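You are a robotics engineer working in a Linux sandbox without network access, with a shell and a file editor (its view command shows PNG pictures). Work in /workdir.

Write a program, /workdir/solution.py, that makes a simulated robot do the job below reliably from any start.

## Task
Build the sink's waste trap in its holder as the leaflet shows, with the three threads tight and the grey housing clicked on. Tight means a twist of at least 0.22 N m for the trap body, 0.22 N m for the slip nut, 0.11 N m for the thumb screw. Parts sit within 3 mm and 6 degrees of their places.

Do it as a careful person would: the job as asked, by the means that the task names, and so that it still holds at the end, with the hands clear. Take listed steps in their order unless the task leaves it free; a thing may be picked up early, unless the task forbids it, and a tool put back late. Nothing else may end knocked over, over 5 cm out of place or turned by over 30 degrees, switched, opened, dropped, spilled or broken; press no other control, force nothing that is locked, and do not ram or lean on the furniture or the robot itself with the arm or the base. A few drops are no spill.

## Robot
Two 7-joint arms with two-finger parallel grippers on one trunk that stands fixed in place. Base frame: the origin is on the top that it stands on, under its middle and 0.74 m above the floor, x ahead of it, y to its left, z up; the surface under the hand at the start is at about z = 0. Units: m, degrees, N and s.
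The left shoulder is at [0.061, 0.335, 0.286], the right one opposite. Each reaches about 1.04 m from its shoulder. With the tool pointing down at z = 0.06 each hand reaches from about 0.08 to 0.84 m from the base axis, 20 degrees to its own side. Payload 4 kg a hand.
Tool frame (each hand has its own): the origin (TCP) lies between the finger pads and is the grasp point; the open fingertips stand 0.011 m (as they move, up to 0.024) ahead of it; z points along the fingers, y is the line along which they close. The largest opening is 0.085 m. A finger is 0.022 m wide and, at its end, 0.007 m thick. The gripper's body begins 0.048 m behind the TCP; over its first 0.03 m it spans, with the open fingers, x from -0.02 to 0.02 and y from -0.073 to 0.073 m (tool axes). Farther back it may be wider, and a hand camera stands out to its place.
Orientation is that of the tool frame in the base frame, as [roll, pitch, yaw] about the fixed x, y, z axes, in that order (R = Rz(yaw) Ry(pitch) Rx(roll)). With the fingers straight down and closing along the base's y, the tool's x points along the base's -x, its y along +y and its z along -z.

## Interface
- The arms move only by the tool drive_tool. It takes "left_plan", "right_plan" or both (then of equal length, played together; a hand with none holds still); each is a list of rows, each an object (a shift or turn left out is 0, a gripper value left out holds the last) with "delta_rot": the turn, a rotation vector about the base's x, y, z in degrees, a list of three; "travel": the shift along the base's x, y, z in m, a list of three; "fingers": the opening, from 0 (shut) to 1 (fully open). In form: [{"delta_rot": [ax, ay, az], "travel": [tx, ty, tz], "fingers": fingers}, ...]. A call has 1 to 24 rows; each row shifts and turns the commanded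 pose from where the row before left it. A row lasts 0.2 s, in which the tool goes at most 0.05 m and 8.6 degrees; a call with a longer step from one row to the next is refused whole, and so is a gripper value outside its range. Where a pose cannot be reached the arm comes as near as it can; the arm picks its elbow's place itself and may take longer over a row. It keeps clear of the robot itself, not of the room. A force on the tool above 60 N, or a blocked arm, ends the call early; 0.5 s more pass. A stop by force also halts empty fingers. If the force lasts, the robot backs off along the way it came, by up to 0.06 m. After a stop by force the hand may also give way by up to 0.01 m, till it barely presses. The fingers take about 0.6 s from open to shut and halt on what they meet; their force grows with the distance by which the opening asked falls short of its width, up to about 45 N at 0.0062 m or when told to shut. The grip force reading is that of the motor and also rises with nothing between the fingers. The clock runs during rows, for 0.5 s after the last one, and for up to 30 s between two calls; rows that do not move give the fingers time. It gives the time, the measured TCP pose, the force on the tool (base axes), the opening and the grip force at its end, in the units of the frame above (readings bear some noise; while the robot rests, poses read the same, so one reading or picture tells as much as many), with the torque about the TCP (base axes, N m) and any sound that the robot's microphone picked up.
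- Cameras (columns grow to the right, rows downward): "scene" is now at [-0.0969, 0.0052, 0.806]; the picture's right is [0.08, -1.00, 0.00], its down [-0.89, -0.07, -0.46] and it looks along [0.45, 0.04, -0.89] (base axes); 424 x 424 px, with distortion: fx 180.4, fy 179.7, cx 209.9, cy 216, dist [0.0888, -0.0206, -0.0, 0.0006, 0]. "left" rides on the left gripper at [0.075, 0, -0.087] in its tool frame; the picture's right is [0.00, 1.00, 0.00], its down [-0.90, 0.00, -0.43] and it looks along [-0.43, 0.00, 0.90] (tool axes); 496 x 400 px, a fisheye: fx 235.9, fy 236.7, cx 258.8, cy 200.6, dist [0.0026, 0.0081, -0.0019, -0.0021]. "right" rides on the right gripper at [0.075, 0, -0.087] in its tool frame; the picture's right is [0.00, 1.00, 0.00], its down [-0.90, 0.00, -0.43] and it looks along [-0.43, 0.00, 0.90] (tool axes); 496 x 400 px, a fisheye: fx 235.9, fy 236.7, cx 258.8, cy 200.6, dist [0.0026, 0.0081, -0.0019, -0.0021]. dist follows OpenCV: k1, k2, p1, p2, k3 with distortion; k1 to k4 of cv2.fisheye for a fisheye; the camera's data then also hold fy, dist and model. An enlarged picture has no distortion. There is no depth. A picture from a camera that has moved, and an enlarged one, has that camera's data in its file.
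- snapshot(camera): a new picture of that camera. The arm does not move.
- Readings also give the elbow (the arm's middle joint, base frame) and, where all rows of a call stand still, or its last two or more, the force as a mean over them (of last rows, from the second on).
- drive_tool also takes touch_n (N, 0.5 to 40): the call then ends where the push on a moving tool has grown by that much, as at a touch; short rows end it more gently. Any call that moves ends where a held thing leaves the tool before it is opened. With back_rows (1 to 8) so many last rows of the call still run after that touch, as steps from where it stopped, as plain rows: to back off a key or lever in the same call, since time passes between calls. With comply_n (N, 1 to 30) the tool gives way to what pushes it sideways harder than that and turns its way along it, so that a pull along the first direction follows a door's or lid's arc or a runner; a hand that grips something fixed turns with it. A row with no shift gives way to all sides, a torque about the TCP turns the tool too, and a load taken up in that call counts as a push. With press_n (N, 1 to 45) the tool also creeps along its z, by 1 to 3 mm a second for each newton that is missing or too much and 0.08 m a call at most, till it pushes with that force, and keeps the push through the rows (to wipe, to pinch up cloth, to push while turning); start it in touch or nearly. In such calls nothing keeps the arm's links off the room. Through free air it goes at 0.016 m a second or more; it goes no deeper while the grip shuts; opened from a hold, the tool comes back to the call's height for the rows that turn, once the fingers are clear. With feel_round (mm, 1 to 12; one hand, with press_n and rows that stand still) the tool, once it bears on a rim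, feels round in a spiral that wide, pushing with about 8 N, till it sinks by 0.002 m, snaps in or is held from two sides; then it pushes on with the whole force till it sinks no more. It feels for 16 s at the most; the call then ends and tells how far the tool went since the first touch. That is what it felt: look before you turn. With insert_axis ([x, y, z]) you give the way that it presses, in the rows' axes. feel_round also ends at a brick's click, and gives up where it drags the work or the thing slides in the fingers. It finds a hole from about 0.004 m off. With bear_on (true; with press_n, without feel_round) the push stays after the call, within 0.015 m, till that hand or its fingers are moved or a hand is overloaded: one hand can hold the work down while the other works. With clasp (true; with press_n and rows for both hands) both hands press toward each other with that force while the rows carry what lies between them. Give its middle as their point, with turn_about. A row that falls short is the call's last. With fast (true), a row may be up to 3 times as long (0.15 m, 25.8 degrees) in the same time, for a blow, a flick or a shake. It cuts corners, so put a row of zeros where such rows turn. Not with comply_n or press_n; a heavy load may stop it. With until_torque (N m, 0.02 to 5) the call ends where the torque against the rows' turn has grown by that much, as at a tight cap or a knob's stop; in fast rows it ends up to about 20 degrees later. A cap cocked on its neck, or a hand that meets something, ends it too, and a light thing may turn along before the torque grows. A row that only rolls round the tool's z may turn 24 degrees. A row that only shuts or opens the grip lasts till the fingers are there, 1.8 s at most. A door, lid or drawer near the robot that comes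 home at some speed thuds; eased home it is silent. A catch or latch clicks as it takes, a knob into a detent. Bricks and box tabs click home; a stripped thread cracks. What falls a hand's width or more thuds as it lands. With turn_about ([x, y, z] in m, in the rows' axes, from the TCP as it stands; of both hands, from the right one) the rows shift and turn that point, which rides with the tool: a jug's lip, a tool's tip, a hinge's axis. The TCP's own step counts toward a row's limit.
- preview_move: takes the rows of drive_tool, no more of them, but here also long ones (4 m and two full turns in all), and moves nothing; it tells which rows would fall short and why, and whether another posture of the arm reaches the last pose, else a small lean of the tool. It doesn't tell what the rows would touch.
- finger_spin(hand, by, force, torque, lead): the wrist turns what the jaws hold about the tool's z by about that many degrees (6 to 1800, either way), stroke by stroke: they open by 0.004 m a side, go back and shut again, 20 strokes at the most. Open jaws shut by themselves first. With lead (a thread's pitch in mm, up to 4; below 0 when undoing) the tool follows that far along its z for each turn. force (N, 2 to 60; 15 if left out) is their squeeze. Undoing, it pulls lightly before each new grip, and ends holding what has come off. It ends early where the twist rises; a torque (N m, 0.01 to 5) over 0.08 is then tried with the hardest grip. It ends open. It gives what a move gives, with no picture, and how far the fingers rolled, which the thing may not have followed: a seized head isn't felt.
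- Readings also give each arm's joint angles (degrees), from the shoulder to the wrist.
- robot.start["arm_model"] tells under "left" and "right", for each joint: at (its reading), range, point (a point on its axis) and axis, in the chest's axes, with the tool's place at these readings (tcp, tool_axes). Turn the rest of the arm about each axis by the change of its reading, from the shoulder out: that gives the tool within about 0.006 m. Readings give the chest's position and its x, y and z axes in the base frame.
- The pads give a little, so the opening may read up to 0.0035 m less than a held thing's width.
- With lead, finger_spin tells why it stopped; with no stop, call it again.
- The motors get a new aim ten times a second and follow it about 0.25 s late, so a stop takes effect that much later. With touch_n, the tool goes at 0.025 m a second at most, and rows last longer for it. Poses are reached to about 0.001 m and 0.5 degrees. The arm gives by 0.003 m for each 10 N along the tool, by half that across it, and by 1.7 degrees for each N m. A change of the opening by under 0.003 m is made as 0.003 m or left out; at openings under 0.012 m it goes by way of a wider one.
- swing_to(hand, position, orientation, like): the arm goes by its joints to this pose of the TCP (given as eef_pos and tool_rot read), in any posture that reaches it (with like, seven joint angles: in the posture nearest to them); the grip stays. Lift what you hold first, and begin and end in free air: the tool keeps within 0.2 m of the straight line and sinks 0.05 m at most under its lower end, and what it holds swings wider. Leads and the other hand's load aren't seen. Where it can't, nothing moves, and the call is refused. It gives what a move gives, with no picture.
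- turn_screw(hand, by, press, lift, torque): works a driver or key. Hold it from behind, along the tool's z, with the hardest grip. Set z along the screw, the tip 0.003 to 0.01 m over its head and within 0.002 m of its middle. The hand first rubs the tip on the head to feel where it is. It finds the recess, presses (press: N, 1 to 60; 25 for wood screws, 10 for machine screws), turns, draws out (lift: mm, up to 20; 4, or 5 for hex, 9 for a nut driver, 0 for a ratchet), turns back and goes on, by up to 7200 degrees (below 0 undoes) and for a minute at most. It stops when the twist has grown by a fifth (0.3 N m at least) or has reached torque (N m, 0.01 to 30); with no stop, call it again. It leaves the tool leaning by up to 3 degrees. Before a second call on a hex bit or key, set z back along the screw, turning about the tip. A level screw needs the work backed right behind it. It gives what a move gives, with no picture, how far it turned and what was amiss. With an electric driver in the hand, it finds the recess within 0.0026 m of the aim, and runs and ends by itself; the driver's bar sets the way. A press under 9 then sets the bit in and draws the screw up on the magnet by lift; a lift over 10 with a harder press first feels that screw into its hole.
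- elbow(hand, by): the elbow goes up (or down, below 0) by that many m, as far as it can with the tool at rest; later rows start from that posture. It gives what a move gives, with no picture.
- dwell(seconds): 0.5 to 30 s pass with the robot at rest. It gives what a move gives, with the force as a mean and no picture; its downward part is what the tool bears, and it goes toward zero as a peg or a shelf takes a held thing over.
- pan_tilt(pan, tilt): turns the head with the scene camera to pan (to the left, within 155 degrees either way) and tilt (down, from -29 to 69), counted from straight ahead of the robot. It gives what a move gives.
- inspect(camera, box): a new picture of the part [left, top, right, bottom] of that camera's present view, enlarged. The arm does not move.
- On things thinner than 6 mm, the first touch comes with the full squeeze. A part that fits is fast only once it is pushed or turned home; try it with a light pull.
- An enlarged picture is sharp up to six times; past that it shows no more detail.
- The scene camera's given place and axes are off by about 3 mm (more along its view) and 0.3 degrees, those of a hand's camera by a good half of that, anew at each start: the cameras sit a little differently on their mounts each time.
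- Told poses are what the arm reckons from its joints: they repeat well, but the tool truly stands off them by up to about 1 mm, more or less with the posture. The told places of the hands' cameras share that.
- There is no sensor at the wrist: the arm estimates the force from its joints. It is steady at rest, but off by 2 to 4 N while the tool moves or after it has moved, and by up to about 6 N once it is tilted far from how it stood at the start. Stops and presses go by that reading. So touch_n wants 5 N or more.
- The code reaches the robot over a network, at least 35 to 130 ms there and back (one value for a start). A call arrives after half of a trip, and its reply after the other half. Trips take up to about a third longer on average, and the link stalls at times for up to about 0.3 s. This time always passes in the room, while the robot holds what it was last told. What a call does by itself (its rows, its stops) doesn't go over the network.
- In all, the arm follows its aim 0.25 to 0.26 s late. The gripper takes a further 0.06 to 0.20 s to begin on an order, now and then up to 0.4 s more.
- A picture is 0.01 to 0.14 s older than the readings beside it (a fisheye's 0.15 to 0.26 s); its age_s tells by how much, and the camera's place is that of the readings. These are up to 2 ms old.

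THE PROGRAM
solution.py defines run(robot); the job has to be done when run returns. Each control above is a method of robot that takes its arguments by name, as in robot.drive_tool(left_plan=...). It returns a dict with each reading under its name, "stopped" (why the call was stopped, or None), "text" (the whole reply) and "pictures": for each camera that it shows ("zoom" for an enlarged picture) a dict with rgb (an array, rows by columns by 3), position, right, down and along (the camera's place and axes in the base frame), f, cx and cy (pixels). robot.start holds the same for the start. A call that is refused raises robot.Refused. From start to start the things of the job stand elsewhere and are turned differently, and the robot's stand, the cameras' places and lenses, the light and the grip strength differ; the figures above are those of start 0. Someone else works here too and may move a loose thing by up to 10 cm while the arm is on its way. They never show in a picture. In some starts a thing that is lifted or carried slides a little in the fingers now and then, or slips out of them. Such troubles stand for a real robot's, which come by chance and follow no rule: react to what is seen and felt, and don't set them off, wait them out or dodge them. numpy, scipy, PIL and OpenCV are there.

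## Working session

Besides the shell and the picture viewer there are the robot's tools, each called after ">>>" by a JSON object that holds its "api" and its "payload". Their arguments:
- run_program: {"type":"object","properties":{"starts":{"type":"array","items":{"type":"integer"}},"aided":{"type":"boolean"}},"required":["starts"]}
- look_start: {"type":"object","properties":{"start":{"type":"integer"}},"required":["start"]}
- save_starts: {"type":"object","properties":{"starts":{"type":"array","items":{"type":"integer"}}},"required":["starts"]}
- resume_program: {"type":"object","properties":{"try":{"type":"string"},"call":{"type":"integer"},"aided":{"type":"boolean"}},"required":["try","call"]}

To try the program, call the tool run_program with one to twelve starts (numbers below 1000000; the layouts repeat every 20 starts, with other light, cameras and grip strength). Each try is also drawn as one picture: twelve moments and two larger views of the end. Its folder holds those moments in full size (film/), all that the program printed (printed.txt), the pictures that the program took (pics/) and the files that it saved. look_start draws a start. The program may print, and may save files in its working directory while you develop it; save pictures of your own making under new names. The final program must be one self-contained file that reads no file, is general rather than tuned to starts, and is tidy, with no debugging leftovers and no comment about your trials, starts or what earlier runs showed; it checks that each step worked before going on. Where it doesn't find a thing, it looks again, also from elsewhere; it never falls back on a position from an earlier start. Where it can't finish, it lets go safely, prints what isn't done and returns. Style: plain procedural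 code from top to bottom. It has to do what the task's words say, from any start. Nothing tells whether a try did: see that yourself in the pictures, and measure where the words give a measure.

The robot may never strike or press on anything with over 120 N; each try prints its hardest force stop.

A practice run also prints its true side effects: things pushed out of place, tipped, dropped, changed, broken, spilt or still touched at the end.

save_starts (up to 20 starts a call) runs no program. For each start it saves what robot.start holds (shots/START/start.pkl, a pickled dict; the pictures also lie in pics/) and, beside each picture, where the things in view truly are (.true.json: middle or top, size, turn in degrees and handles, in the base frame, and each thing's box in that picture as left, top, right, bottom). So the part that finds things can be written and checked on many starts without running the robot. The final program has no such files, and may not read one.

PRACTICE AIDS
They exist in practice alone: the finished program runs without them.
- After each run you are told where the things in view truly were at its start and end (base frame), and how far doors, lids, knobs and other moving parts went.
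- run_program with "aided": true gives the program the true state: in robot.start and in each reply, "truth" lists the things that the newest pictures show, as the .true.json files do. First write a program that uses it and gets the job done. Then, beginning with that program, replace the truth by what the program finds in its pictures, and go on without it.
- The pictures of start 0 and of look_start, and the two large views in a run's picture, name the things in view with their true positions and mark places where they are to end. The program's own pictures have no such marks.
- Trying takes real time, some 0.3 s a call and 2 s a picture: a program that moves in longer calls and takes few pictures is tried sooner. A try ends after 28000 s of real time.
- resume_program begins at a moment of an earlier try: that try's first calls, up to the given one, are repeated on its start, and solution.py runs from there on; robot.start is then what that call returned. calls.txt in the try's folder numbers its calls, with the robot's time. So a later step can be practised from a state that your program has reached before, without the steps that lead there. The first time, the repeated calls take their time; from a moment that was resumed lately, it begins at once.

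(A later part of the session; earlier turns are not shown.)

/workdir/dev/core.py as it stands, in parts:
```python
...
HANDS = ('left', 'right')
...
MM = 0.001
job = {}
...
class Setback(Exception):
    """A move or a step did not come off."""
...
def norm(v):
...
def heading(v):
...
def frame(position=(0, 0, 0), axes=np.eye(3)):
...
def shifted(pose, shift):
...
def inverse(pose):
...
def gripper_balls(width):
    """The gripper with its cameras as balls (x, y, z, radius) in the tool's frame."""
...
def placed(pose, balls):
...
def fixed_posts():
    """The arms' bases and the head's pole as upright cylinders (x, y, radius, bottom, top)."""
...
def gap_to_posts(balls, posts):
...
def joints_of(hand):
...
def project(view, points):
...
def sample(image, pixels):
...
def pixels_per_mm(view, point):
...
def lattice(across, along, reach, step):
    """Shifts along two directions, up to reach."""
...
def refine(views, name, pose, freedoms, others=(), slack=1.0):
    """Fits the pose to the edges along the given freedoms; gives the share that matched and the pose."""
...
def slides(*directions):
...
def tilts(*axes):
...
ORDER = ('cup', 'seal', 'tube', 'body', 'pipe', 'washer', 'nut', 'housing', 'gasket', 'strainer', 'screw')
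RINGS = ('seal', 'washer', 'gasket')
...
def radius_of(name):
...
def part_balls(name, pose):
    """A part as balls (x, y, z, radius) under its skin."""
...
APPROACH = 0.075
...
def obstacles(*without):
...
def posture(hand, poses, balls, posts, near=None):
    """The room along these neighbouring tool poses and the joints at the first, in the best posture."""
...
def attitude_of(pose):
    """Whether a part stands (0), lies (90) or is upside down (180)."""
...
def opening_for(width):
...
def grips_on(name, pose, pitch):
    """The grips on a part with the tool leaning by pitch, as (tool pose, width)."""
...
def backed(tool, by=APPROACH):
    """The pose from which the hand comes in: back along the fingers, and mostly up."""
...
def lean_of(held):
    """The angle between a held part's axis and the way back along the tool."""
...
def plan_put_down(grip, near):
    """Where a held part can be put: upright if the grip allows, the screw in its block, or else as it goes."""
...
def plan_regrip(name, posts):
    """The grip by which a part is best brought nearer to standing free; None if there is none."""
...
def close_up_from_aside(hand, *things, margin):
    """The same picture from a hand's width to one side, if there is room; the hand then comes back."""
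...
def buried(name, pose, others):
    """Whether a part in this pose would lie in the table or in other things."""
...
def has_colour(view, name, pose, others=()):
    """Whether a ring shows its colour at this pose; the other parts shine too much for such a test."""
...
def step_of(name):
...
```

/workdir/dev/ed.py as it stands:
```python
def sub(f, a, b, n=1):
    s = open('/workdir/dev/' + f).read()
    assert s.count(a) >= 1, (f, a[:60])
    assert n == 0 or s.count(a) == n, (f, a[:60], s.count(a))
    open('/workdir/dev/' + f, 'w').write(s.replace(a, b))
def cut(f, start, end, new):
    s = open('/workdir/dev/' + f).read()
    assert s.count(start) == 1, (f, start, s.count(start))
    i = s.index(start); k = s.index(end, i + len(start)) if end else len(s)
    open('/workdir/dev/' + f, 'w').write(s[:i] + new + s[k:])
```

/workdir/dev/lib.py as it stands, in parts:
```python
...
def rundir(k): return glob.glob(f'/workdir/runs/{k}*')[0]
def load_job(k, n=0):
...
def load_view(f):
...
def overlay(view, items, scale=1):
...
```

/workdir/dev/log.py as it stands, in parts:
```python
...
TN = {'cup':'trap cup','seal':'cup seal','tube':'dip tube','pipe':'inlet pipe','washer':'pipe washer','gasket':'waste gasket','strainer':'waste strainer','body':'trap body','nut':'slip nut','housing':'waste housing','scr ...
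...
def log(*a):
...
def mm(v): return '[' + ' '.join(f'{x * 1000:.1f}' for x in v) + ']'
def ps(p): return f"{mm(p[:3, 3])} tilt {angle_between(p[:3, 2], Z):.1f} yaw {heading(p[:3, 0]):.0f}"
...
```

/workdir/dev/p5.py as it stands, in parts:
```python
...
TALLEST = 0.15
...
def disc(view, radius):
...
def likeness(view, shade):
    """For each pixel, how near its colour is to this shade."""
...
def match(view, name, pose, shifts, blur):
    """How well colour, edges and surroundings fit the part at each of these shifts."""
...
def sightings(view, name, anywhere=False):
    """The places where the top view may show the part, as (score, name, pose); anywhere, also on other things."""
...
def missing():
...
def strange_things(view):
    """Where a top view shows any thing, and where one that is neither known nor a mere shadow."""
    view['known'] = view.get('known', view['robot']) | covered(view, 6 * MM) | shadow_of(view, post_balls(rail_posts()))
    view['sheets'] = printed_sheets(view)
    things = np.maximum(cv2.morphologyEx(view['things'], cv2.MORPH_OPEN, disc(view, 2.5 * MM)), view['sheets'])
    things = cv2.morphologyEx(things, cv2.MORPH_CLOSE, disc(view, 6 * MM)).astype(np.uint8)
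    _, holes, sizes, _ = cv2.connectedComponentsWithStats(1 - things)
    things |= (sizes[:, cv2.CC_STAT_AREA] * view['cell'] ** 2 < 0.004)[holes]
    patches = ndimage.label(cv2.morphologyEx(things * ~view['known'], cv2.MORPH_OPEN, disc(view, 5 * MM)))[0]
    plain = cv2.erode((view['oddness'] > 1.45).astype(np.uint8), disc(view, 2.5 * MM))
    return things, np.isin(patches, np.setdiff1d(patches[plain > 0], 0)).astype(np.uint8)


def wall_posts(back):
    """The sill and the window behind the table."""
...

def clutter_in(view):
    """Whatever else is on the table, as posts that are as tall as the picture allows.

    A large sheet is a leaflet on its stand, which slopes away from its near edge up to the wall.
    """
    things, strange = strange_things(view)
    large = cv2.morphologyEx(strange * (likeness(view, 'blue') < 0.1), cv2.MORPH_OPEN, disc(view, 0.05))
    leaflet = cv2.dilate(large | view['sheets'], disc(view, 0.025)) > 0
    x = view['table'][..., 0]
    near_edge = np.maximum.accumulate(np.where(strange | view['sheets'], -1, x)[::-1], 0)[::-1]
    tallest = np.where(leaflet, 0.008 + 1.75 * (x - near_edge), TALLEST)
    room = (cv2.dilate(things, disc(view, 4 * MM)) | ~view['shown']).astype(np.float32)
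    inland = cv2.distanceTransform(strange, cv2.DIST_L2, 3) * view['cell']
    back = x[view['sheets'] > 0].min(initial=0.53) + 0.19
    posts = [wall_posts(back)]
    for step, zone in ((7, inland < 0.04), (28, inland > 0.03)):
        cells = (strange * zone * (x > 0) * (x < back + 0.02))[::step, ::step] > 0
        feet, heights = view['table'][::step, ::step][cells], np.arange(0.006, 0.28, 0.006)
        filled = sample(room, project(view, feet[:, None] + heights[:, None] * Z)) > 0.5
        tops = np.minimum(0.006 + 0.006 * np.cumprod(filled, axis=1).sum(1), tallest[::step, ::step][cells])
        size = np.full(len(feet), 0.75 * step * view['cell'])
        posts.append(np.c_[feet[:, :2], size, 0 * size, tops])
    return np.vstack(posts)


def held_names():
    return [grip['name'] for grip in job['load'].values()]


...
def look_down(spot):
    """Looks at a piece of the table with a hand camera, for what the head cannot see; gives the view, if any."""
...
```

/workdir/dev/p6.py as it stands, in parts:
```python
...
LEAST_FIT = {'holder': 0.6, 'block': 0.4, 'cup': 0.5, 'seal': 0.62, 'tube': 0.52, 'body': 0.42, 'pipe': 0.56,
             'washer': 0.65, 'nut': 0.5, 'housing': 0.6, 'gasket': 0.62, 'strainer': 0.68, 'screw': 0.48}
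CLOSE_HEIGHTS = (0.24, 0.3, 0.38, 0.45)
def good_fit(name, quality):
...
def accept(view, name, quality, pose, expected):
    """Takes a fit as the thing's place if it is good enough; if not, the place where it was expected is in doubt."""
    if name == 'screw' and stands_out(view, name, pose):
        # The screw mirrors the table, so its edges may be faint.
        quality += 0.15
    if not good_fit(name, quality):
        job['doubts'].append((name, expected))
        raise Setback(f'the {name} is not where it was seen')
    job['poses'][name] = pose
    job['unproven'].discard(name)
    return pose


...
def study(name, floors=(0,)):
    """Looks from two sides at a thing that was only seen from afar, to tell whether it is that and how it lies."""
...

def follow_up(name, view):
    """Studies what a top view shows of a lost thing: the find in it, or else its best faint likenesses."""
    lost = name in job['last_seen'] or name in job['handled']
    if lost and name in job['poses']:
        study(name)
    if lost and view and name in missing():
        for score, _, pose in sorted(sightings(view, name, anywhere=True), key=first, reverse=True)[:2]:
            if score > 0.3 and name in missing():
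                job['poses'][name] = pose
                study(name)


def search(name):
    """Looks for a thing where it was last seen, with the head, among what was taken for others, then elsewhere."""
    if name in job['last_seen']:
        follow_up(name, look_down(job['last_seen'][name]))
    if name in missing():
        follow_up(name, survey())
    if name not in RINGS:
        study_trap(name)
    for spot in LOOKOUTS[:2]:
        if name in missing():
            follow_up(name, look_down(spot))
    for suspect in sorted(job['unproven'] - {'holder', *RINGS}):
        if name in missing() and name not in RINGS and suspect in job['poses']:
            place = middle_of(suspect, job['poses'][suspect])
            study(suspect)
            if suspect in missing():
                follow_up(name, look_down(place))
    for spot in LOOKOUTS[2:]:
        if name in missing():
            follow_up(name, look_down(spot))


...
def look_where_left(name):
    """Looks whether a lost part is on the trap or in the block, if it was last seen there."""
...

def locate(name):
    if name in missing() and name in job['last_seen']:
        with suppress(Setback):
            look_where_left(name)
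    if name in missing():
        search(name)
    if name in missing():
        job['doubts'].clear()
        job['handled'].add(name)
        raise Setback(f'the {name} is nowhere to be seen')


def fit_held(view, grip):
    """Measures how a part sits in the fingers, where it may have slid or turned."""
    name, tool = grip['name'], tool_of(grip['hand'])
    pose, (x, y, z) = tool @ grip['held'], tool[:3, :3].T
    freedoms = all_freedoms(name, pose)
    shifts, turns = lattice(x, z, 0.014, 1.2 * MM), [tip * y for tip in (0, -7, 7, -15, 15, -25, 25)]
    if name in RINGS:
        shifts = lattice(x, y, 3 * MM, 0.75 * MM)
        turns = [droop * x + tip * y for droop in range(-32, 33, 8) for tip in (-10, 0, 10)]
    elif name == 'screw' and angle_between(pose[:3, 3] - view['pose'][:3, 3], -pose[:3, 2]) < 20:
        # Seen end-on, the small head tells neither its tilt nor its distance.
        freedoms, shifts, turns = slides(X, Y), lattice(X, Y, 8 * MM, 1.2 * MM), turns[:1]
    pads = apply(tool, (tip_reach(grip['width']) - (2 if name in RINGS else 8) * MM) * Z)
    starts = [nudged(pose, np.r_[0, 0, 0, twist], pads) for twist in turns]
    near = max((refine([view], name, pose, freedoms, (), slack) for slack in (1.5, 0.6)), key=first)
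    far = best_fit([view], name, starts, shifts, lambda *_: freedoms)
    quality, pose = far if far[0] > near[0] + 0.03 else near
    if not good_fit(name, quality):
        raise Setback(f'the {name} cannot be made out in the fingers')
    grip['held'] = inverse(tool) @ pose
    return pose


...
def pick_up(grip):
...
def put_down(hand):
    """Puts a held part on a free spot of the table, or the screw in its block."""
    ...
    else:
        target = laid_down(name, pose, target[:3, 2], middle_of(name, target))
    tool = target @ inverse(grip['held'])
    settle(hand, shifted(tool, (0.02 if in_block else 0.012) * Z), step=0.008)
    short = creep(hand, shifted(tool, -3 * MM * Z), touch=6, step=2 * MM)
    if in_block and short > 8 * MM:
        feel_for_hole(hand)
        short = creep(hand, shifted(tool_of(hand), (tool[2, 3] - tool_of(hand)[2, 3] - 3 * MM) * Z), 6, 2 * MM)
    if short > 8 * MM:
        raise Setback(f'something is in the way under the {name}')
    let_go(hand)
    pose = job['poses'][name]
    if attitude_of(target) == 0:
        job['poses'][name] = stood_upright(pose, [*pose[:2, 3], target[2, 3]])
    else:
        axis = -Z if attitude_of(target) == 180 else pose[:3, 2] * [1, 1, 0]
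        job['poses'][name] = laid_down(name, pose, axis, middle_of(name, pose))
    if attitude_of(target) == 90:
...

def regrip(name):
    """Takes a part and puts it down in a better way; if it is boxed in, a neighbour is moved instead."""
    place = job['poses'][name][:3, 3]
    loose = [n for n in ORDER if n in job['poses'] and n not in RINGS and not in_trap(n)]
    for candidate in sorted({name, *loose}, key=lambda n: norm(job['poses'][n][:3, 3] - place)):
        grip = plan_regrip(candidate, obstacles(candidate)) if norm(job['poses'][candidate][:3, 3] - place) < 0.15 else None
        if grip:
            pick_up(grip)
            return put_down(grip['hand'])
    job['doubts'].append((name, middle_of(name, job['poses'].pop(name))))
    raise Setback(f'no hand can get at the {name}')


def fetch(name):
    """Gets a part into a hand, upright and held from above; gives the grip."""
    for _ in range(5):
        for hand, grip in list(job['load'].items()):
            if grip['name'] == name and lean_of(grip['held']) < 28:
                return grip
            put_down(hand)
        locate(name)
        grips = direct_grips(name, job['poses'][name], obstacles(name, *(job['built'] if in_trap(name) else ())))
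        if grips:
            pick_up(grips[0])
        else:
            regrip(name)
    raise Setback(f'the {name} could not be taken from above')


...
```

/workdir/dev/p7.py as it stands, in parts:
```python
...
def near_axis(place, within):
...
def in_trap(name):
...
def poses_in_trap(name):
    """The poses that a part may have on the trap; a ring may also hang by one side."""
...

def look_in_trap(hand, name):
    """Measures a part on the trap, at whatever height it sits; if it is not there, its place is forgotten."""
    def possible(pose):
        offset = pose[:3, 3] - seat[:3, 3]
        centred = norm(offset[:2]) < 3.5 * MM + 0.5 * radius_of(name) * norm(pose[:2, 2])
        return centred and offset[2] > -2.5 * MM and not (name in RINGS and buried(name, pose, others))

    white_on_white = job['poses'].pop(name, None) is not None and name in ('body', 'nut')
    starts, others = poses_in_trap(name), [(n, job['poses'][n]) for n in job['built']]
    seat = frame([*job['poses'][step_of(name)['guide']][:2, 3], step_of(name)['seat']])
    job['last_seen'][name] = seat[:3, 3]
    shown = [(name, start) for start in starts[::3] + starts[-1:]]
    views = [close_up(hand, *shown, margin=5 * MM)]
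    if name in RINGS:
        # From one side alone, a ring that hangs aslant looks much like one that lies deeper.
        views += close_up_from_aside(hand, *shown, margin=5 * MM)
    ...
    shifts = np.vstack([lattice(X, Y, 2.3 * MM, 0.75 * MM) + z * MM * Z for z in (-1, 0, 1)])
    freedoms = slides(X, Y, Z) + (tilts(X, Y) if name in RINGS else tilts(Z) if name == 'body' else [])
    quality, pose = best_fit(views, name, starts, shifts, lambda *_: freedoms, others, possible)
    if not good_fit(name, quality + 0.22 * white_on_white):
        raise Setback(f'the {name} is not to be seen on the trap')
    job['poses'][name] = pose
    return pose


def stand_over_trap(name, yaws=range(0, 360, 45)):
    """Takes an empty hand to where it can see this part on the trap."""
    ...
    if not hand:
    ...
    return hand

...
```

View /tmp/m.png

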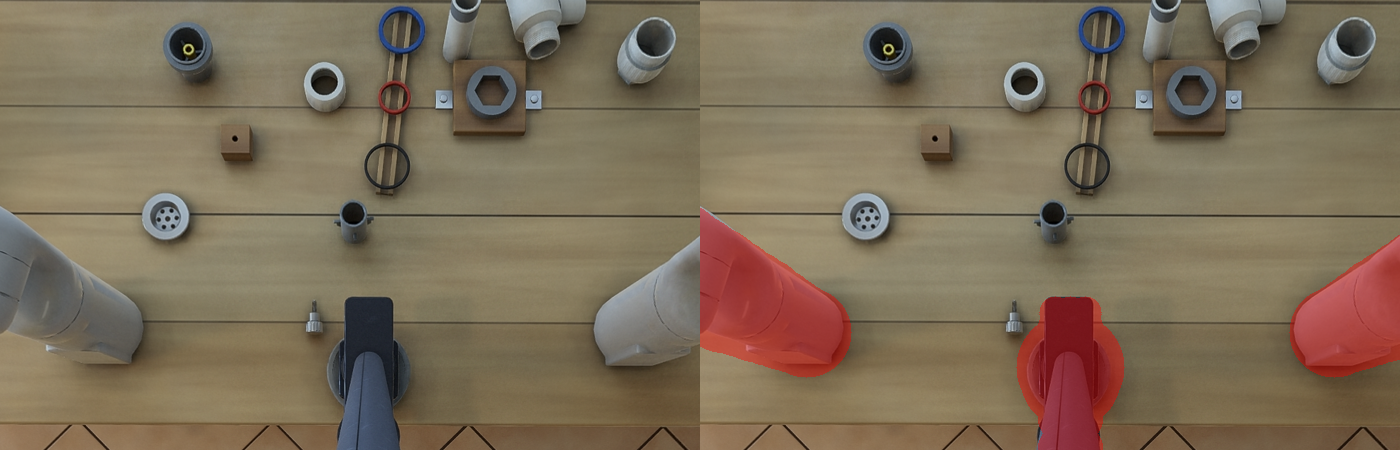

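```bash
cd /workdir/dev && cat > /tmp/a7.py <<'E'
exec(open('/workdir/dev/lib.py').read())
load_job('059_start48', 544)
pose = job['poses']['screw']; print(ps(pose))
posts = obstacles('screw')
c = job['clutter']; print(c[np.hypot(c[:,0]-0.07, c[:,1]-0.07) < 0.12])
for p in (pose, shifted(pose, [-0.003, 0.002, 0])):
  job['poses']['screw'] = p
  for fn in (righting_grips, shifting_grips):
    g = fn('screw', p, posts)
    print(fn.__name__, [(x['hand'], round(lean_of(x['held'])), round(x['width'],3), round(x['room']*1000, 1), round(plan_put_down(x, p[:3,3])[0]*1000, 1)) for x in g[:6]])
for pitch in (0, 12, -12, 25, -25, 35, -35, 45, -45):
    for tool, width in grips_on('screw', pose, pitch):
        balls = gripper_balls(opening_for(width)); held = inverse(tool) @ pose
        way_in = [backed(tool), backed(tool, APPROACH / 2), tool]
        lifted = np.vstack([part_balls('screw', way @ held) for way in way_in[:2]])
        print(pitch, round(heading(tool[:3,0])), round(width,3), 'lean', round(lean_of(held)), 'gap', [round(gap_to_posts(placed(w, balls), posts)*1000,1) for w in way_in], round(gap_to_posts(lifted, fixed_posts())*1000,1), [round(posture(h, way_in, balls, posts, joints_of(h))[0]*1000,1) for h in HANDS])
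E
OMP_NUM_THREADS=1 python3 /tmp/a7.py
```

```text
[94.9 65.8 10.1] tilt 90.0 yaw -180
[[0.0426 0.0652 0.0066 0.     0.144 ]]
righting_grips []
shifting_grips []
righting_grips []
shifting_grips []
0 0 0.02 lean 90 gap [1.9, -17.0, -26.2] 25.4 [-26.2, -26.2]
0 90 0.041 lean 90 gap [-12.8, -15.8, -15.8] 25.4 [-15.8, -15.8]
0 -180 0.02 lean 90 gap [-11.8, -17.0, -26.2] 25.4 [-26.2, -26.2]
0 -90 0.041 lean 90 gap [-12.8, -15.8, -15.8] 25.4 [-15.8, -15.8]
12 0 0.02 lean 102 gap [2.0, -12.4, -16.0] 26.4 [-16.0, -16.0]
12 90 0.041 lean 90 gap [-8.6, -8.5, -8.9] 32.8 [-1000.0, -8.9]
12 -180 0.02 lean 78 gap [-16.0, -22.8, -30.9] 25.6 [-30.9, -30.9]
12 -90 0.041 lean 90 gap [-8.8, -8.8, -8.8] 17.9 [-8.8, -8.8]
-12 0 0.02 lean 78 gap [-8.9, -22.8, -30.9] 25.6 [-30.9, -30.9]
-12 90 0.041 lean 90 gap [-8.8, -8.8, -14.4] 17.9 [-14.4, -14.4]
-12 -180 0.02 lean 102 gap [2.0, -12.4, -10.8] 26.4 [-12.4, -12.4]
-12 -90 0.041 lean 90 gap [-8.6, -8.5, -8.9] 32.8 [-1000.0, -8.9]
25 90 0.041 lean 90 gap [-0.8, -8.3, -8.9] 35.9 [-1000.0, -8.9]
25 -180 0.02 lean 65 gap [-34.7, -29.5, -30.4] 24.4 [-34.7, -35.3]
25 -90 0.041 lean 90 gap [-23.6, -27.3, -22.2] 10.5 [-27.3, -27.3]
-25 0 0.02 lean 65 gap [-34.7, -29.5, -30.4] 24.4 [-34.7, -35.3]
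-25 90 0.041 lean 90 gap [-23.6, -27.3, -22.2] 10.5 [-27.3, -27.3]
-25 -90 0.041 lean 90 gap [-0.8, -8.3, -8.9] 35.9 [-1000.0, -8.9]
35 -180 0.02 lean 55 gap [-37.7, -38.5, -42.3] 22.3 [-42.3, -42.3]
-35 0 0.02 lean 55 gap [-37.7, -38.5, -42.3] 22.3 [-42.3, -42.3]
45 -180 0.02 lean 45 gap [-30.1, -37.0, -43.9] 20.4 [-43.9, -43.9]
-45 0 0.02 lean 45 gap [-30.1, -37.0, -43.9] 20.4 [-43.9, -43.9]
```

```bash
cd /workdir/dev && cat > /tmp/e.py <<'E'
exec(open('/workdir/dev/ed.py').read())
# clutter
sub('p5.py', """    return things, np.isin(patches, np.setdiff1d(patches[plain > 0], 0)).astype(np.uint8)
""", """    sizes = np.sqrt(np.bincount(patches.ravel())[patches]) * view['cell']
    real = np.isin(patches, np.setdiff1d(patches[plain > 0], 0)) & (sizes > 0.014)
    return things, real.astype(np.uint8), sizes
""")
sub('p5.py', '"""Where a top view shows any thing, and where one that is neither known nor a mere shadow."""',
    '"""Where a top view shows any thing; where one that is neither known nor a mere shadow; and how large that is."""')
cut('p5.py', "def clutter_in(view):", "def held_names():", '''def greatest_heights(view, things, feet):
    """How tall a thing on each of these spots can be, if it is to stay within what the view shows of things."""
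    room = (cv2.dilate(things, disc(view, 4 * MM)) | ~view['shown']).astype(np.float32)
    heights = np.arange(0.006, 0.28, 0.006)
    filled = sample(room, project(view, feet[:, None] + heights[:, None] * Z)) > 0.5
    return 0.006 + 0.006 * np.cumprod(filled, axis=1).sum(1)


def clutter_in(view):
    """Whatever else is on the table, as posts that are as tall as the picture allows.

    A large sheet is a leaflet on its stand, which slopes away from its near edge up to the wall.
    """
    things, strange, sizes = strange_things(view)
    large = cv2.morphologyEx(strange * (likeness(view, 'blue') < 0.1), cv2.MORPH_OPEN, disc(view, 0.05))
    leaflet = cv2.dilate(large | view['sheets'], disc(view, 0.025)) > 0
    x = view['table'][..., 0]
    near_edge = np.maximum.accumulate(np.where(strange | view['sheets'], -1, x)[::-1], 0)[::-1]
    tallest = np.where(leaflet, 0.008 + 1.75 * (x - near_edge), np.minimum(3 * sizes, TALLEST))
    inland = cv2.distanceTransform(strange, cv2.DIST_L2, 3) * view['cell']
    back = x[view['sheets'] > 0].min(initial=0.53) + 0.19
    posts = [wall_posts(back)]
    for step, zone in ((7, inland < 0.04), (28, inland > 0.03)):
        cells = (strange * zone * (x > 0) * (x < back + 0.02))[::step, ::step] > 0
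        feet = view['table'][::step, ::step][cells]
        tops = np.minimum(greatest_heights(view, things, feet), tallest[::step, ::step][cells])
        size = np.full(len(feet), 0.75 * step * view['cell'])
        posts.append(np.c_[feet[:, :2], size, 0 * size, tops])
    return np.vstack(posts)


''')
open('/workdir/dev/p5.py', 'a').write('''

def trim_clutter(spot):
    """Looks from above at the things around a spot, which may be smaller than they seemed from the head."""
    view = look_down(spot)
    near = np.abs(job['clutter'][:, :2] - spot[:2]).max(1) < 0.15
    if view and near.any():
        tops = greatest_heights(view, strange_things(view)[0], job['clutter'][near, :3] * [1, 1, 0])
        job['clutter'][near, 4] = np.minimum(job['clutter'][near, 4], tops)
''')
sub('p6.py', "'strainer': 0.68", "'strainer': 0.62")
sub('p6.py', """    if not good_fit(name, quality):
        raise Setback(f'the {name} cannot be made out in the fingers')""", """    if not good_fit(name, quality + 0.04):
        raise Setback(f'the {name} cannot be made out in the fingers')""")
cut('p6.py', "def follow_up(name, view):", "def search(name):", '''def follow_up(name, view):
    """Studies what a top view shows of a missing thing: the find in it, or else its best faint likenesses."""
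    if name == 'holder':
        return
    if name in job['poses']:
        study(name)
    if view and name in missing():
        for score, _, pose in sorted(sightings(view, name, anywhere=True), key=first, reverse=True)[:2]:
            if score > 0.3 and name in missing():
                job['poses'][name] = pose
                study(name)


''')
cut('p6.py', "def locate(name):", "def fit_held(", '''def locate(name):
    if name not in missing():
        return
    if name in job['last_seen']:
        with suppress(Setback):
            look_where_left(name)
    if name in missing():
        search(name)
    if name in missing():
        job['doubts'].clear()
        job['handled'].add(name)
        raise Setback(f'the {name} is nowhere to be seen')
    job['clutter'] = clutter_in(job['overview'])


''')
sub('p6.py', """    if short > 8 * MM:
        raise Setback(f'something is in the way under the {name}')""", """    if short > (13 if attitude_of(target) else 8) * MM:
        raise Setback(f'something is in the way under the {name}')""")
cut('p6.py', "def regrip(name):", "def fetch(name):", '''def regrip(name):
    """Takes a part and puts it down in a better way; if it is boxed in, a neighbour is moved instead."""
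    place = job['poses'][name][:3, 3]
    loose = {name, *(n for n in ORDER if n in job['poses'] and n not in RINGS and not in_trap(n))}
    for distance, candidate in sorted((norm(job['poses'][n][:3, 3] - place), n) for n in loose):
        grip = plan_regrip(candidate, obstacles(candidate)) if distance < 0.15 else None
        if grip:
            pick_up(grip)
            return put_down(grip['hand'])
    study(name)
    trim_clutter(place)
    raise Setback(f'no hand can get at the {name}')


''')
sub('p7.py', """    freedoms = slides(X, Y, Z) + (tilts(X, Y) if name in RINGS else tilts(Z) if name == 'body' else [])
    quality, pose = best_fit(views, name, starts, shifts, lambda *_: freedoms, others, possible)
""", """    level = [start for start in starts if start[2, 2] > 0.999] or [seat]
    fits = [best_fit(views, name, level, shifts, lambda *_: slides(X, Y, Z) + tilts(Z) * (name == 'body'), others, possible)]
    if name in RINGS:
        fits.append(best_fit(views, name, starts, shifts, all_freedoms, others, possible))
    quality, pose = max(fits, key=first)
""")
E
python3 /tmp/e.py; cat > /tmp/a8.py <<'E'
exec(open('/workdir/dev/lib.py').read())
def trial(run, n, name):
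    load_job(run, n - 1)
    fs = [f'{rundir(run)}/v{n:04d}_{name}{s}.pkl' for s in ('', '_b')]
    vs = [load_view(f) for f in fs]
    job['poses'] = dict(vs[0]['poses']); job['built'] = vs[0]['built']
    global close_up, close_up_from_aside
    close_up = lambda *a, **k: vs[0]; close_up_from_aside = lambda *a, **k: vs[1:]
    t0 = time.time()
    T = (vs[0]['truth'] or {}).get(TN[name], {})
    try: r = ps(look_in_trap('left', name))
    except Setback as e: r = str(e)
    print(run, n, name, r, Q[-2:], '| true', T.get('centre'), T.get('tilt'), f'{time.time()-t0:.0f}s', flush=True)
Q = []
_bf = best_fit
def best_fit(*a, **k):
    r = _bf(*a, **k); Q.append(round(r[0], 2)); return r
import re
cases = []
for f in sorted(glob.glob('/workdir/runs/05[3-9]*/log.txt')):
    lines = open(f).read().split('\n')
    for i, l in enumerate(lines):
        m = re.match(r' *(\d+) +[\d.]+ +fit2 (seal|washer|gasket) q=([\d.]+) .*? tilt ([\d.]+)', l)
        if m and 'look_in_trap' in lines[i + 1] and (float(m[3]) < 0.7 or float(m[4]) > 8): cases.append((f.split('/')[-2], int(m[1]), m[2]))
print(len(cases))
for c in cases[:24]: trial(*c)
E
OMP_NUM_THREADS=1 python3 /tmp/a8.py
```

```text
17
053_start2 1292 gasket [345.2 -46.9 218.4] tilt 8.0 yaw -1 [0.33, 0.72] | true [0.344, -0.047, 0.221] 6 5s
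055_start13 312 washer [348.2 -50.9 142.3] tilt 11.3 yaw -0 [0.67, 0.8] | true [0.348, -0.051, 0.146] 0 2s
056_start16 352 washer [349.4 -150.1 186.7] tilt 18.5 yaw -1 [0.47, 0.74] | true [0.348, -0.15, 0.19] 19 4s
057_start19 201 seal the seal is not to be seen on the trap [0.0, 0.26] | true [0.321, -0.078, 0.029] 88 1s
058_start18 316 seal [247.7 100.6 61.7] tilt 12.3 yaw -2 [0.0, 0.6] | true [0.249, 0.1, 0.059] 0 2s
059_start40 344 washer [347.5 -49.8 187.1] tilt 22.5 yaw -2 [0.59, 0.83] | true [0.349, -0.05, 0.19] 157 4s
059_start40 357 washer [347.4 -49.6 188.0] tilt 20.2 yaw 0 [0.5, 0.83] | true [0.347, -0.05, 0.191] 160 4s
059_start40 370 washer [347.4 -49.2 142.9] tilt 9.2 yaw -0 [0.0, 0.85] | true [0.348, -0.05, 0.146] 180 2s
059_start41 317 washer [348.1 150.3 143.6] tilt 0.0 yaw 0 [0.75, 0.75] | true [0.348, 0.15, 0.146] 0 2s
059_start48 353 washer the washer is not to be seen on the trap [0.59, 0.0] | true [0.348, -0.15, 0.146] 0 2s
059_start48 361 washer the washer is not to be seen on the trap [0.63, 0.0] | true [0.348, -0.15, 0.146] 0 2s
059_start52 334 washer [348.5 98.9 149.8] tilt 7.1 yaw -0 [0.61, 0.66] | true [0.348, 0.1, 0.153] 14 3s
059_start54 326 washer [347.8 -50.7 143.3] tilt 14.9 yaw 0 [0.64, 0.73] | true [0.348, -0.05, 0.146] 0 2s
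059_start58 158 seal the seal is not to be seen on the trap [0.0, 0.56] | true [0.247, 0.1, 0.059] 0 2s
059_start58 425 washer [245.7 100.1 186.6] tilt 18.3 yaw 0 [0.6, 0.82] | true [0.248, 0.1, 0.189] 19 4s
059_start58 438 washer [246.7 100.3 143.2] tilt 8.2 yaw 0 [0.79, 0.82] | true [0.248, 0.1, 0.146] 0 2s
059_start59 396 washer [349.2 -150.6 187.0] tilt 17.8 yaw 0 [0.65, 0.83] | true [0.348, -0.15, 0.19] 17 4s
```

```bash
cd /workdir/dev && cat > /tmp/a9.py <<'E'
exec(open('/workdir/dev/lib.py').read())
tiles = []
for run, n, name in (('059_start48', 353, 'washer'), ('059_start58', 158, 'seal'), ('055_start13', 312, 'washer')):
    load_job(run, n - 1)
    vs = [load_view(f'{rundir(run)}/v{n:04d}_{name}{s}.pkl') for s in ('', '_b')]
    job['poses'] = dict(vs[0]['poses']); job['built'] = vs[0]['built']
    others = [(k, job['poses'][k]) for k in job['built']]
    seat = frame([*job['poses'][step_of(name)['guide']][:2, 3], step_of(name)['seat']])
    for sl in (1.5, 0.6):
        q, p = refine(vs, name, seat, slides(X, Y, Z), others, sl)
        print(run, name, ps(seat), '->', round(q, 2), ps(p), buried(name, p, others), has_colour(vs[0], name, p, others), [round(refine([v], name, seat, slides(X, Y, Z), others, sl)[0], 2) for v in vs], [mm(refine([v], name, seat, slides(X, Y), others, sl)[1][:3,3]) for v in vs])
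    for v in vs:
        c = project(v, p[:3, 3]).astype(int); r = int(40 * pixels_per_mm(v, p[:3, 3]))
        im = overlay(v, [(name, p, others, ())], 2)
        im = im[max(0, 2*(c[1]-r)):2*(c[1]+r), max(0, 2*(c[0]-r)):2*(c[0]+r)]
        tiles.append(cv2.resize(im, (520, 520)))
cv2.imwrite('/tmp/m.png', np.vstack([np.hstack(tiles[0::2]), np.hstack(tiles[1::2])]))
E
OMP_NUM_THREADS=1 python3 /tmp/a9.py
```

```text
059_start48 washer [347.6 -150.0 143.0] tilt 0.0 yaw 0 -> 0.75 [345.7 -150.9 141.8] tilt 0.0 yaw 0 True True [0.8, 0.71] ['[345.6 -151.2 143.0]', '[345.2 -151.1 143.0]']
059_start48 washer [347.6 -150.0 143.0] tilt 0.0 yaw 0 -> 0.73 [345.9 -150.7 143.0] tilt 0.0 yaw 0 False True [0.75, 0.73] ['[346.0 -150.5 143.0]', '[345.9 -150.7 143.0]']
059_start58 seal [248.0 101.1 57.3] tilt 0.0 yaw 0 -> 0.77 [245.9 100.2 57.0] tilt 0.0 yaw 0 True True [0.79, 0.8] ['[245.9 100.2 57.3]', '[246.1 100.3 57.3]']
059_start58 seal [248.0 101.1 57.3] tilt 0.0 yaw 0 -> 0.77 [245.9 100.2 57.1] tilt 0.0 yaw 0 True True [0.66, 0.8] ['[245.9 100.2 57.3]', '[246.1 100.3 57.3]']
055_start13 washer [347.7 -51.9 143.0] tilt 0.0 yaw 0 -> 0.78 [347.8 -51.8 140.4] tilt 0.0 yaw 0 True True [0.83, 0.82] ['[347.9 -52.4 143.0]', '[347.0 -52.3 143.0]']
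055_start13 washer [347.7 -51.9 143.0] tilt 0.0 yaw 0 -> 0.78 [347.8 -51.8 140.4] tilt 0.0 yaw 0 True True [0.83, 0.82] ['[347.9 -52.4 143.0]', '[347.0 -52.3 143.0]']
```

View /tmp/m.png

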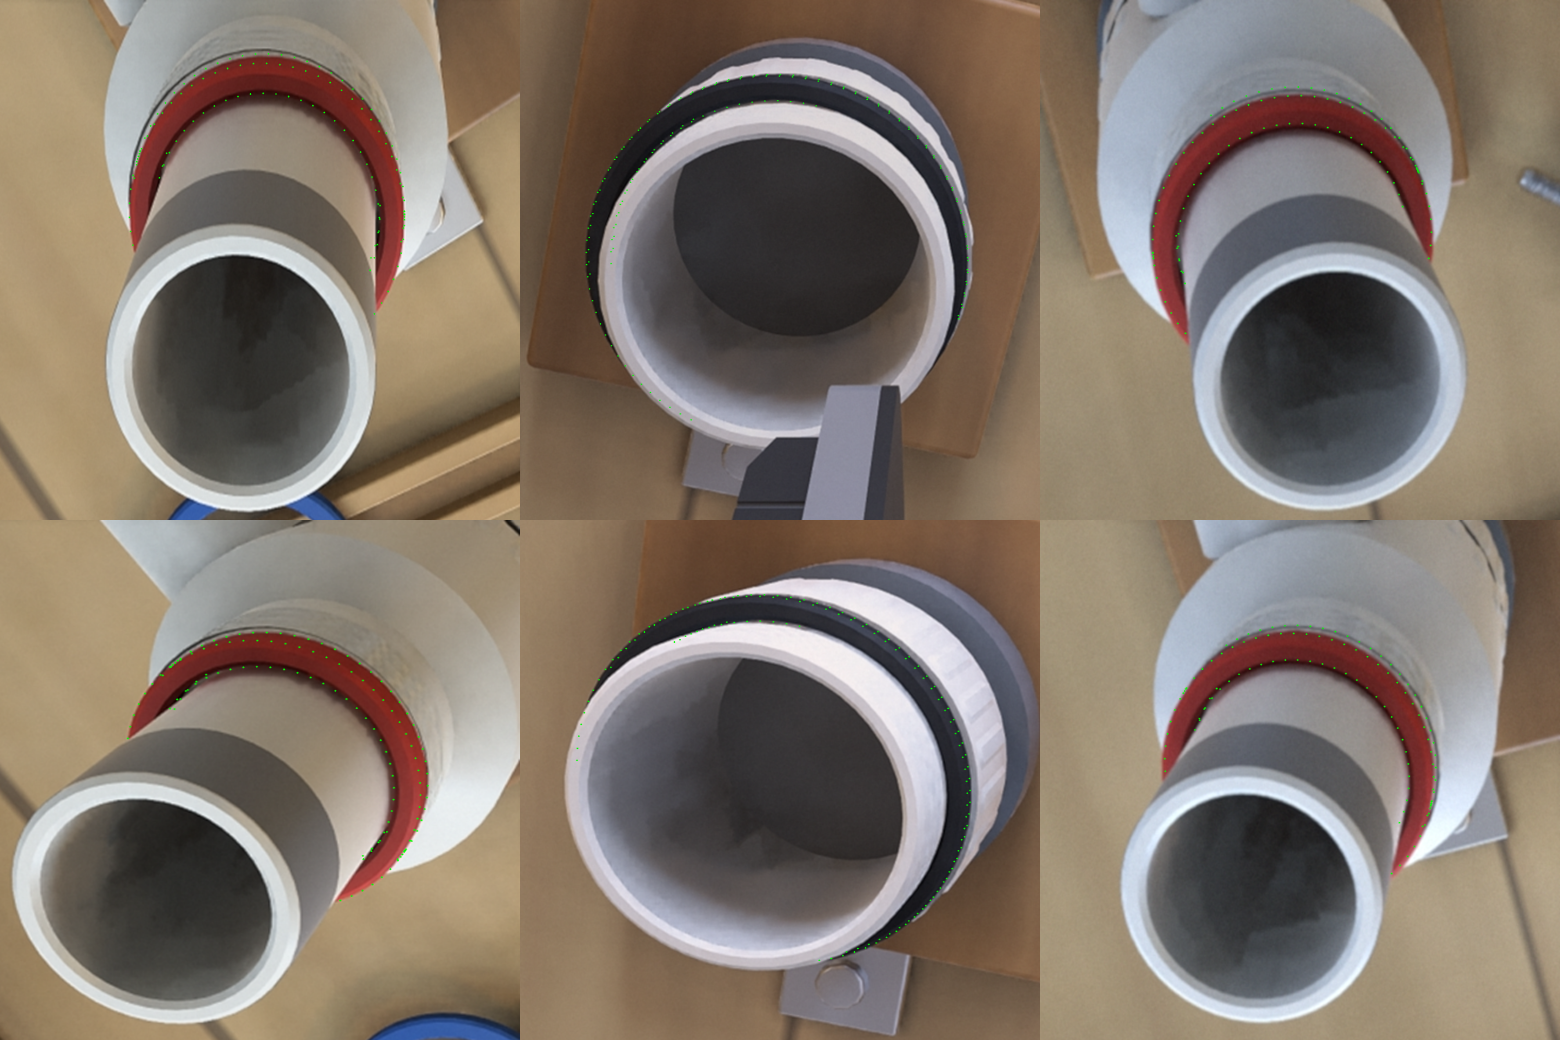

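```bash
cd /workdir/dev && cat > /tmp/e.py <<'E'
exec(open('/workdir/dev/ed.py').read())
cut('p7.py', "def look_in_trap(hand, name):", "def stand_over_trap(", '''def trap_as_seen(views, guide):
    """The parts that are built in, moved to where these views show one of them."""
    pose, built = job['poses'][guide], [(n, job['poses'][n]) for n in job['built']]
    quality, seen = refine(views, guide, pose, slides(X, Y), [(n, p) for n, p in built if n != guide], 1.5)
    shift = (seen - pose)[:3, 3] * (quality > 0.35 and near_axis(seen[:3, 3], 4 * MM))
    return [(n, shifted(p, shift)) for n, p in built]


def look_in_trap(hand, name):
    """Measures a part on the trap, at whatever height it sits; if it is not there, its place is forgotten."""
    def possible(pose):
        offset, tilt = pose[:3, 3] - seat[:3, 3], norm(pose[:2, 2])
        centred = norm(offset[:2]) < 3.5 * MM + 0.5 * radius_of(name) * tilt
        return centred and offset[2] > -3 * MM and not (tilt > 0.03 and buried(name, pose, others))

    step, starts = step_of(name), poses_in_trap(name)
    white_on_white = job['poses'].pop(name, None) is not None and name in ('body', 'nut')
    seat = frame([*job['poses'][step['guide']][:2, 3], step['seat']])
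    job['last_seen'][name] = seat[:3, 3]
    shown = [(name, start) for start in starts[::3] + starts[-1:]]
    views, others = [close_up(hand, *shown, margin=5 * MM)], [(n, job['poses'][n]) for n in job['built']]
    if name in RINGS:
        # From one side alone, a ring that hangs aslant looks much like one that lies deeper.
        views += close_up_from_aside(hand, *shown, margin=5 * MM)
        others = trap_as_seen(views, step['guide'])
    starts = [start for start in starts if has_colour(views[0], name, start, others)] or [seat]
    shifts = np.vstack([lattice(X, Y, 2.3 * MM, 0.75 * MM) + z * MM * Z for z in (-1, 0, 1)])
    level = [start for start in starts if start[2, 2] > 0.999] or [seat]
    freedoms = slides(X, Y, Z) + tilts(Z) * (name == 'body')
    fits = [best_fit(views, name, level, shifts, lambda *_: freedoms, others, possible)]
    if name in RINGS:
        fits.append(best_fit(views, name, starts, shifts, all_freedoms, others, possible))
    quality, pose = max(fits, key=first)
    if not good_fit(name, quality + 0.22 * white_on_white):
        raise Setback(f'the {name} is not to be seen on the trap')
    job['poses'][name] = pose
    return pose


''')
E
python3 /tmp/e.py; sed -i 's/cases\[:24\]/cases/; s/runs\/05\[3-9\]/runs\/05[0-9]/' /tmp/a8.py;  OMP_NUM_THREADS=1 python3 /tmp/a8.py
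```

```text
34
051_start4 197 seal [293.0 -96.5 68.4] tilt 31.6 yaw 5 [0.64, 0.83] | true [0.291, -0.097, 0.07] 32 3s
051_start4 229 seal [296.3 -99.9 67.5] tilt 13.7 yaw -1 [0.45, 0.69] | true [0.298, -0.101, 0.069] 15 2s
051_start4 237 seal [296.9 -100.2 67.6] tilt 14.3 yaw 1 [0.62, 0.84] | true [0.298, -0.101, 0.069] 15 3s
051_start4 271 seal the seal is not to be seen on the trap [0.0, 0.0] | true [0.309, -0.101, 0.024] 21 1s
051_start4 279 seal the seal is not to be seen on the trap [0.12, 0.16] | true [0.309, -0.101, 0.024] 21 2s
051_start4 427 seal the seal is not to be seen on the trap [0.0, 0.14] | true [0.309, -0.101, 0.024] 21 3s
051_start4 570 seal the seal is not to be seen on the trap [0.0, 0.19] | true [0.309, -0.101, 0.024] 21 3s
051_start4 711 seal the seal is not to be seen on the trap [0.0, 0.2] | true [0.309, -0.101, 0.024] 21 3s
051_start4 825 seal the seal is not to be seen on the trap [0.13, 0.19] | true [0.309, -0.101, 0.024] 21 3s
052_start19 201 seal the seal is not to be seen on the trap [0.0, 0.0] | true [0.321, -0.078, 0.029] 88 1s
052_start19 313 seal the seal is not to be seen on the trap [0.0, 0.34] | true [0.321, -0.078, 0.029] 88 1s
052_start19 416 seal the seal is not to be seen on the trap [0.0, 0.0] | true [0.321, -0.078, 0.029] 88 1s
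052_start19 522 seal the seal is not to be seen on the trap [0.0, 0.0] | true [0.321, -0.078, 0.029] 88 1s
052_start19 628 seal the seal is not to be seen on the trap [0.0, 0.2] | true [0.321, -0.078, 0.029] 88 1s
052_start19 737 seal the seal is not to be seen on the trap [0.0, 0.0] | true [0.321, -0.078, 0.029] 88 1s
052_start19 834 seal the seal is not to be seen on the trap [0.0, 0.33] | true [0.321, -0.078, 0.029] 88 1s
052_start19 934 seal the seal is not to be seen on the trap [0.0, 0.35] | true [0.321, -0.078, 0.029] 88 1s
053_start2 1292 gasket [345.2 -46.9 218.5] tilt 8.0 yaw -1 [0.49, 0.71] | true [0.344, -0.047, 0.221] 6 5s
055_start13 312 washer [347.9 -51.7 141.4] tilt 3.7 yaw -0 [0.78, 0.8] | true [0.348, -0.051, 0.146] 0 2s
056_start16 352 washer [349.3 -150.0 186.8] tilt 18.3 yaw -1 [0.48, 0.75] | true [0.348, -0.15, 0.19] 19 4s
057_start19 201 seal the seal is not to be seen on the trap [0.0, 0.29] | true [0.321, -0.078, 0.029] 88 1s
058_start18 316 seal [248.2 101.2 56.7] tilt 0.0 yaw 0 [0.68, 0.6] | true [0.249, 0.1, 0.059] 0 2s
059_start40 344 washer [347.5 -49.8 187.2] tilt 22.4 yaw 3 [0.58, 0.83] | true [0.349, -0.05, 0.19] 157 5s
059_start40 357 washer [347.4 -49.6 188.0] tilt 20.1 yaw 0 [0.52, 0.83] | true [0.347, -0.05, 0.191] 160 4s
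059_start40 370 washer [347.3 -49.3 142.8] tilt 7.7 yaw -0 [0.84, 0.84] | true [0.348, -0.05, 0.146] 180 2s
059_start41 317 washer [348.3 150.8 143.7] tilt 11.0 yaw -1 [0.75, 0.76] | true [0.348, 0.15, 0.146] 0 2s
059_start48 353 washer [346.4 -150.4 142.7] tilt 10.2 yaw -0 [0.76, 0.78] | true [0.348, -0.15, 0.146] 0 2s
059_start48 361 washer [347.5 -151.0 142.6] tilt 15.9 yaw -1 [0.69, 0.76] | true [0.348, -0.15, 0.146] 0 2s
059_start52 334 washer [348.5 98.8 149.8] tilt 6.7 yaw -0 [0.61, 0.67] | true [0.348, 0.1, 0.153] 14 3s
059_start54 326 washer [347.8 -50.7 143.3] tilt 14.8 yaw 0 [0.65, 0.74] | true [0.348, -0.05, 0.146] 0 2s
059_start58 158 seal [246.0 100.1 57.2] tilt 2.9 yaw -0 [0.8, 0.82] | true [0.247, 0.1, 0.059] 0 2s
059_start58 425 washer [245.7 100.1 186.6] tilt 18.4 yaw 0 [0.6, 0.84] | true [0.248, 0.1, 0.189] 19 4s
059_start58 438 washer [246.7 100.3 143.2] tilt 7.7 yaw 0 [0.8, 0.82] | true [0.248, 0.1, 0.146] 0 2s
059_start59 396 washer [349.2 -150.6 186.9] tilt 17.8 yaw -0 [0.66, 0.83] | true [0.348, -0.15, 0.19] 17 4s
```

```bash
cd /workdir/dev; ls; cat build.sh; wc -l p*.py; cat inject.txt until.txt
```

```text
aid.py
bak
build.sh
c1.py
c2.py
c3.py
core.py
dbg.py
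e1.py
e10.py
e11.py
e13.py
e14.py
e15.py
e16.py
e17.py
e18.py
e19.py
e2.py
e20.py
e21.py
e22.py
e23.py
e24.py
e25.py
e26.py
e27.py
e28.py
e3.py
e4.py
e5.py
e6.py
e7.py
e8.py
e9.py
ed.py
ex.py
ey.py
f1.py
g1.py
g2.py
g3.py
g4.py
grid.py
inject.txt
k0.py
lg.sh
lib.py
lib0.py
log.py
mont.py
mount0_left.npy
mount0_right.npy
p1.py
p2.py
p3.py
p4.py
p5.py
p6.py
p7.py
q1.py
resume.txt
s1.py
s2.py
s3.py
s4.py
s5.py
s6.py
sb.sh
t1.py
t2.py
t3.py
t4.py
t5.py
t6.py
u1.py
u2.py
u3.py
u4.py
u5.py
until.txt
#!/bin/bash
# build.sh [extra files...]
cd /workdir/dev; cat p[0-9].py "$@" > ../solution.py; cat p[0-9].py dbg.py > core.py; python3 -m py_compile ../solution.py
   321 p1.py
   282 p2.py
   134 p3.py
   374 p4.py
   387 p5.py
   498 p6.py
   400 p7.py
  2396 total
1
none
```

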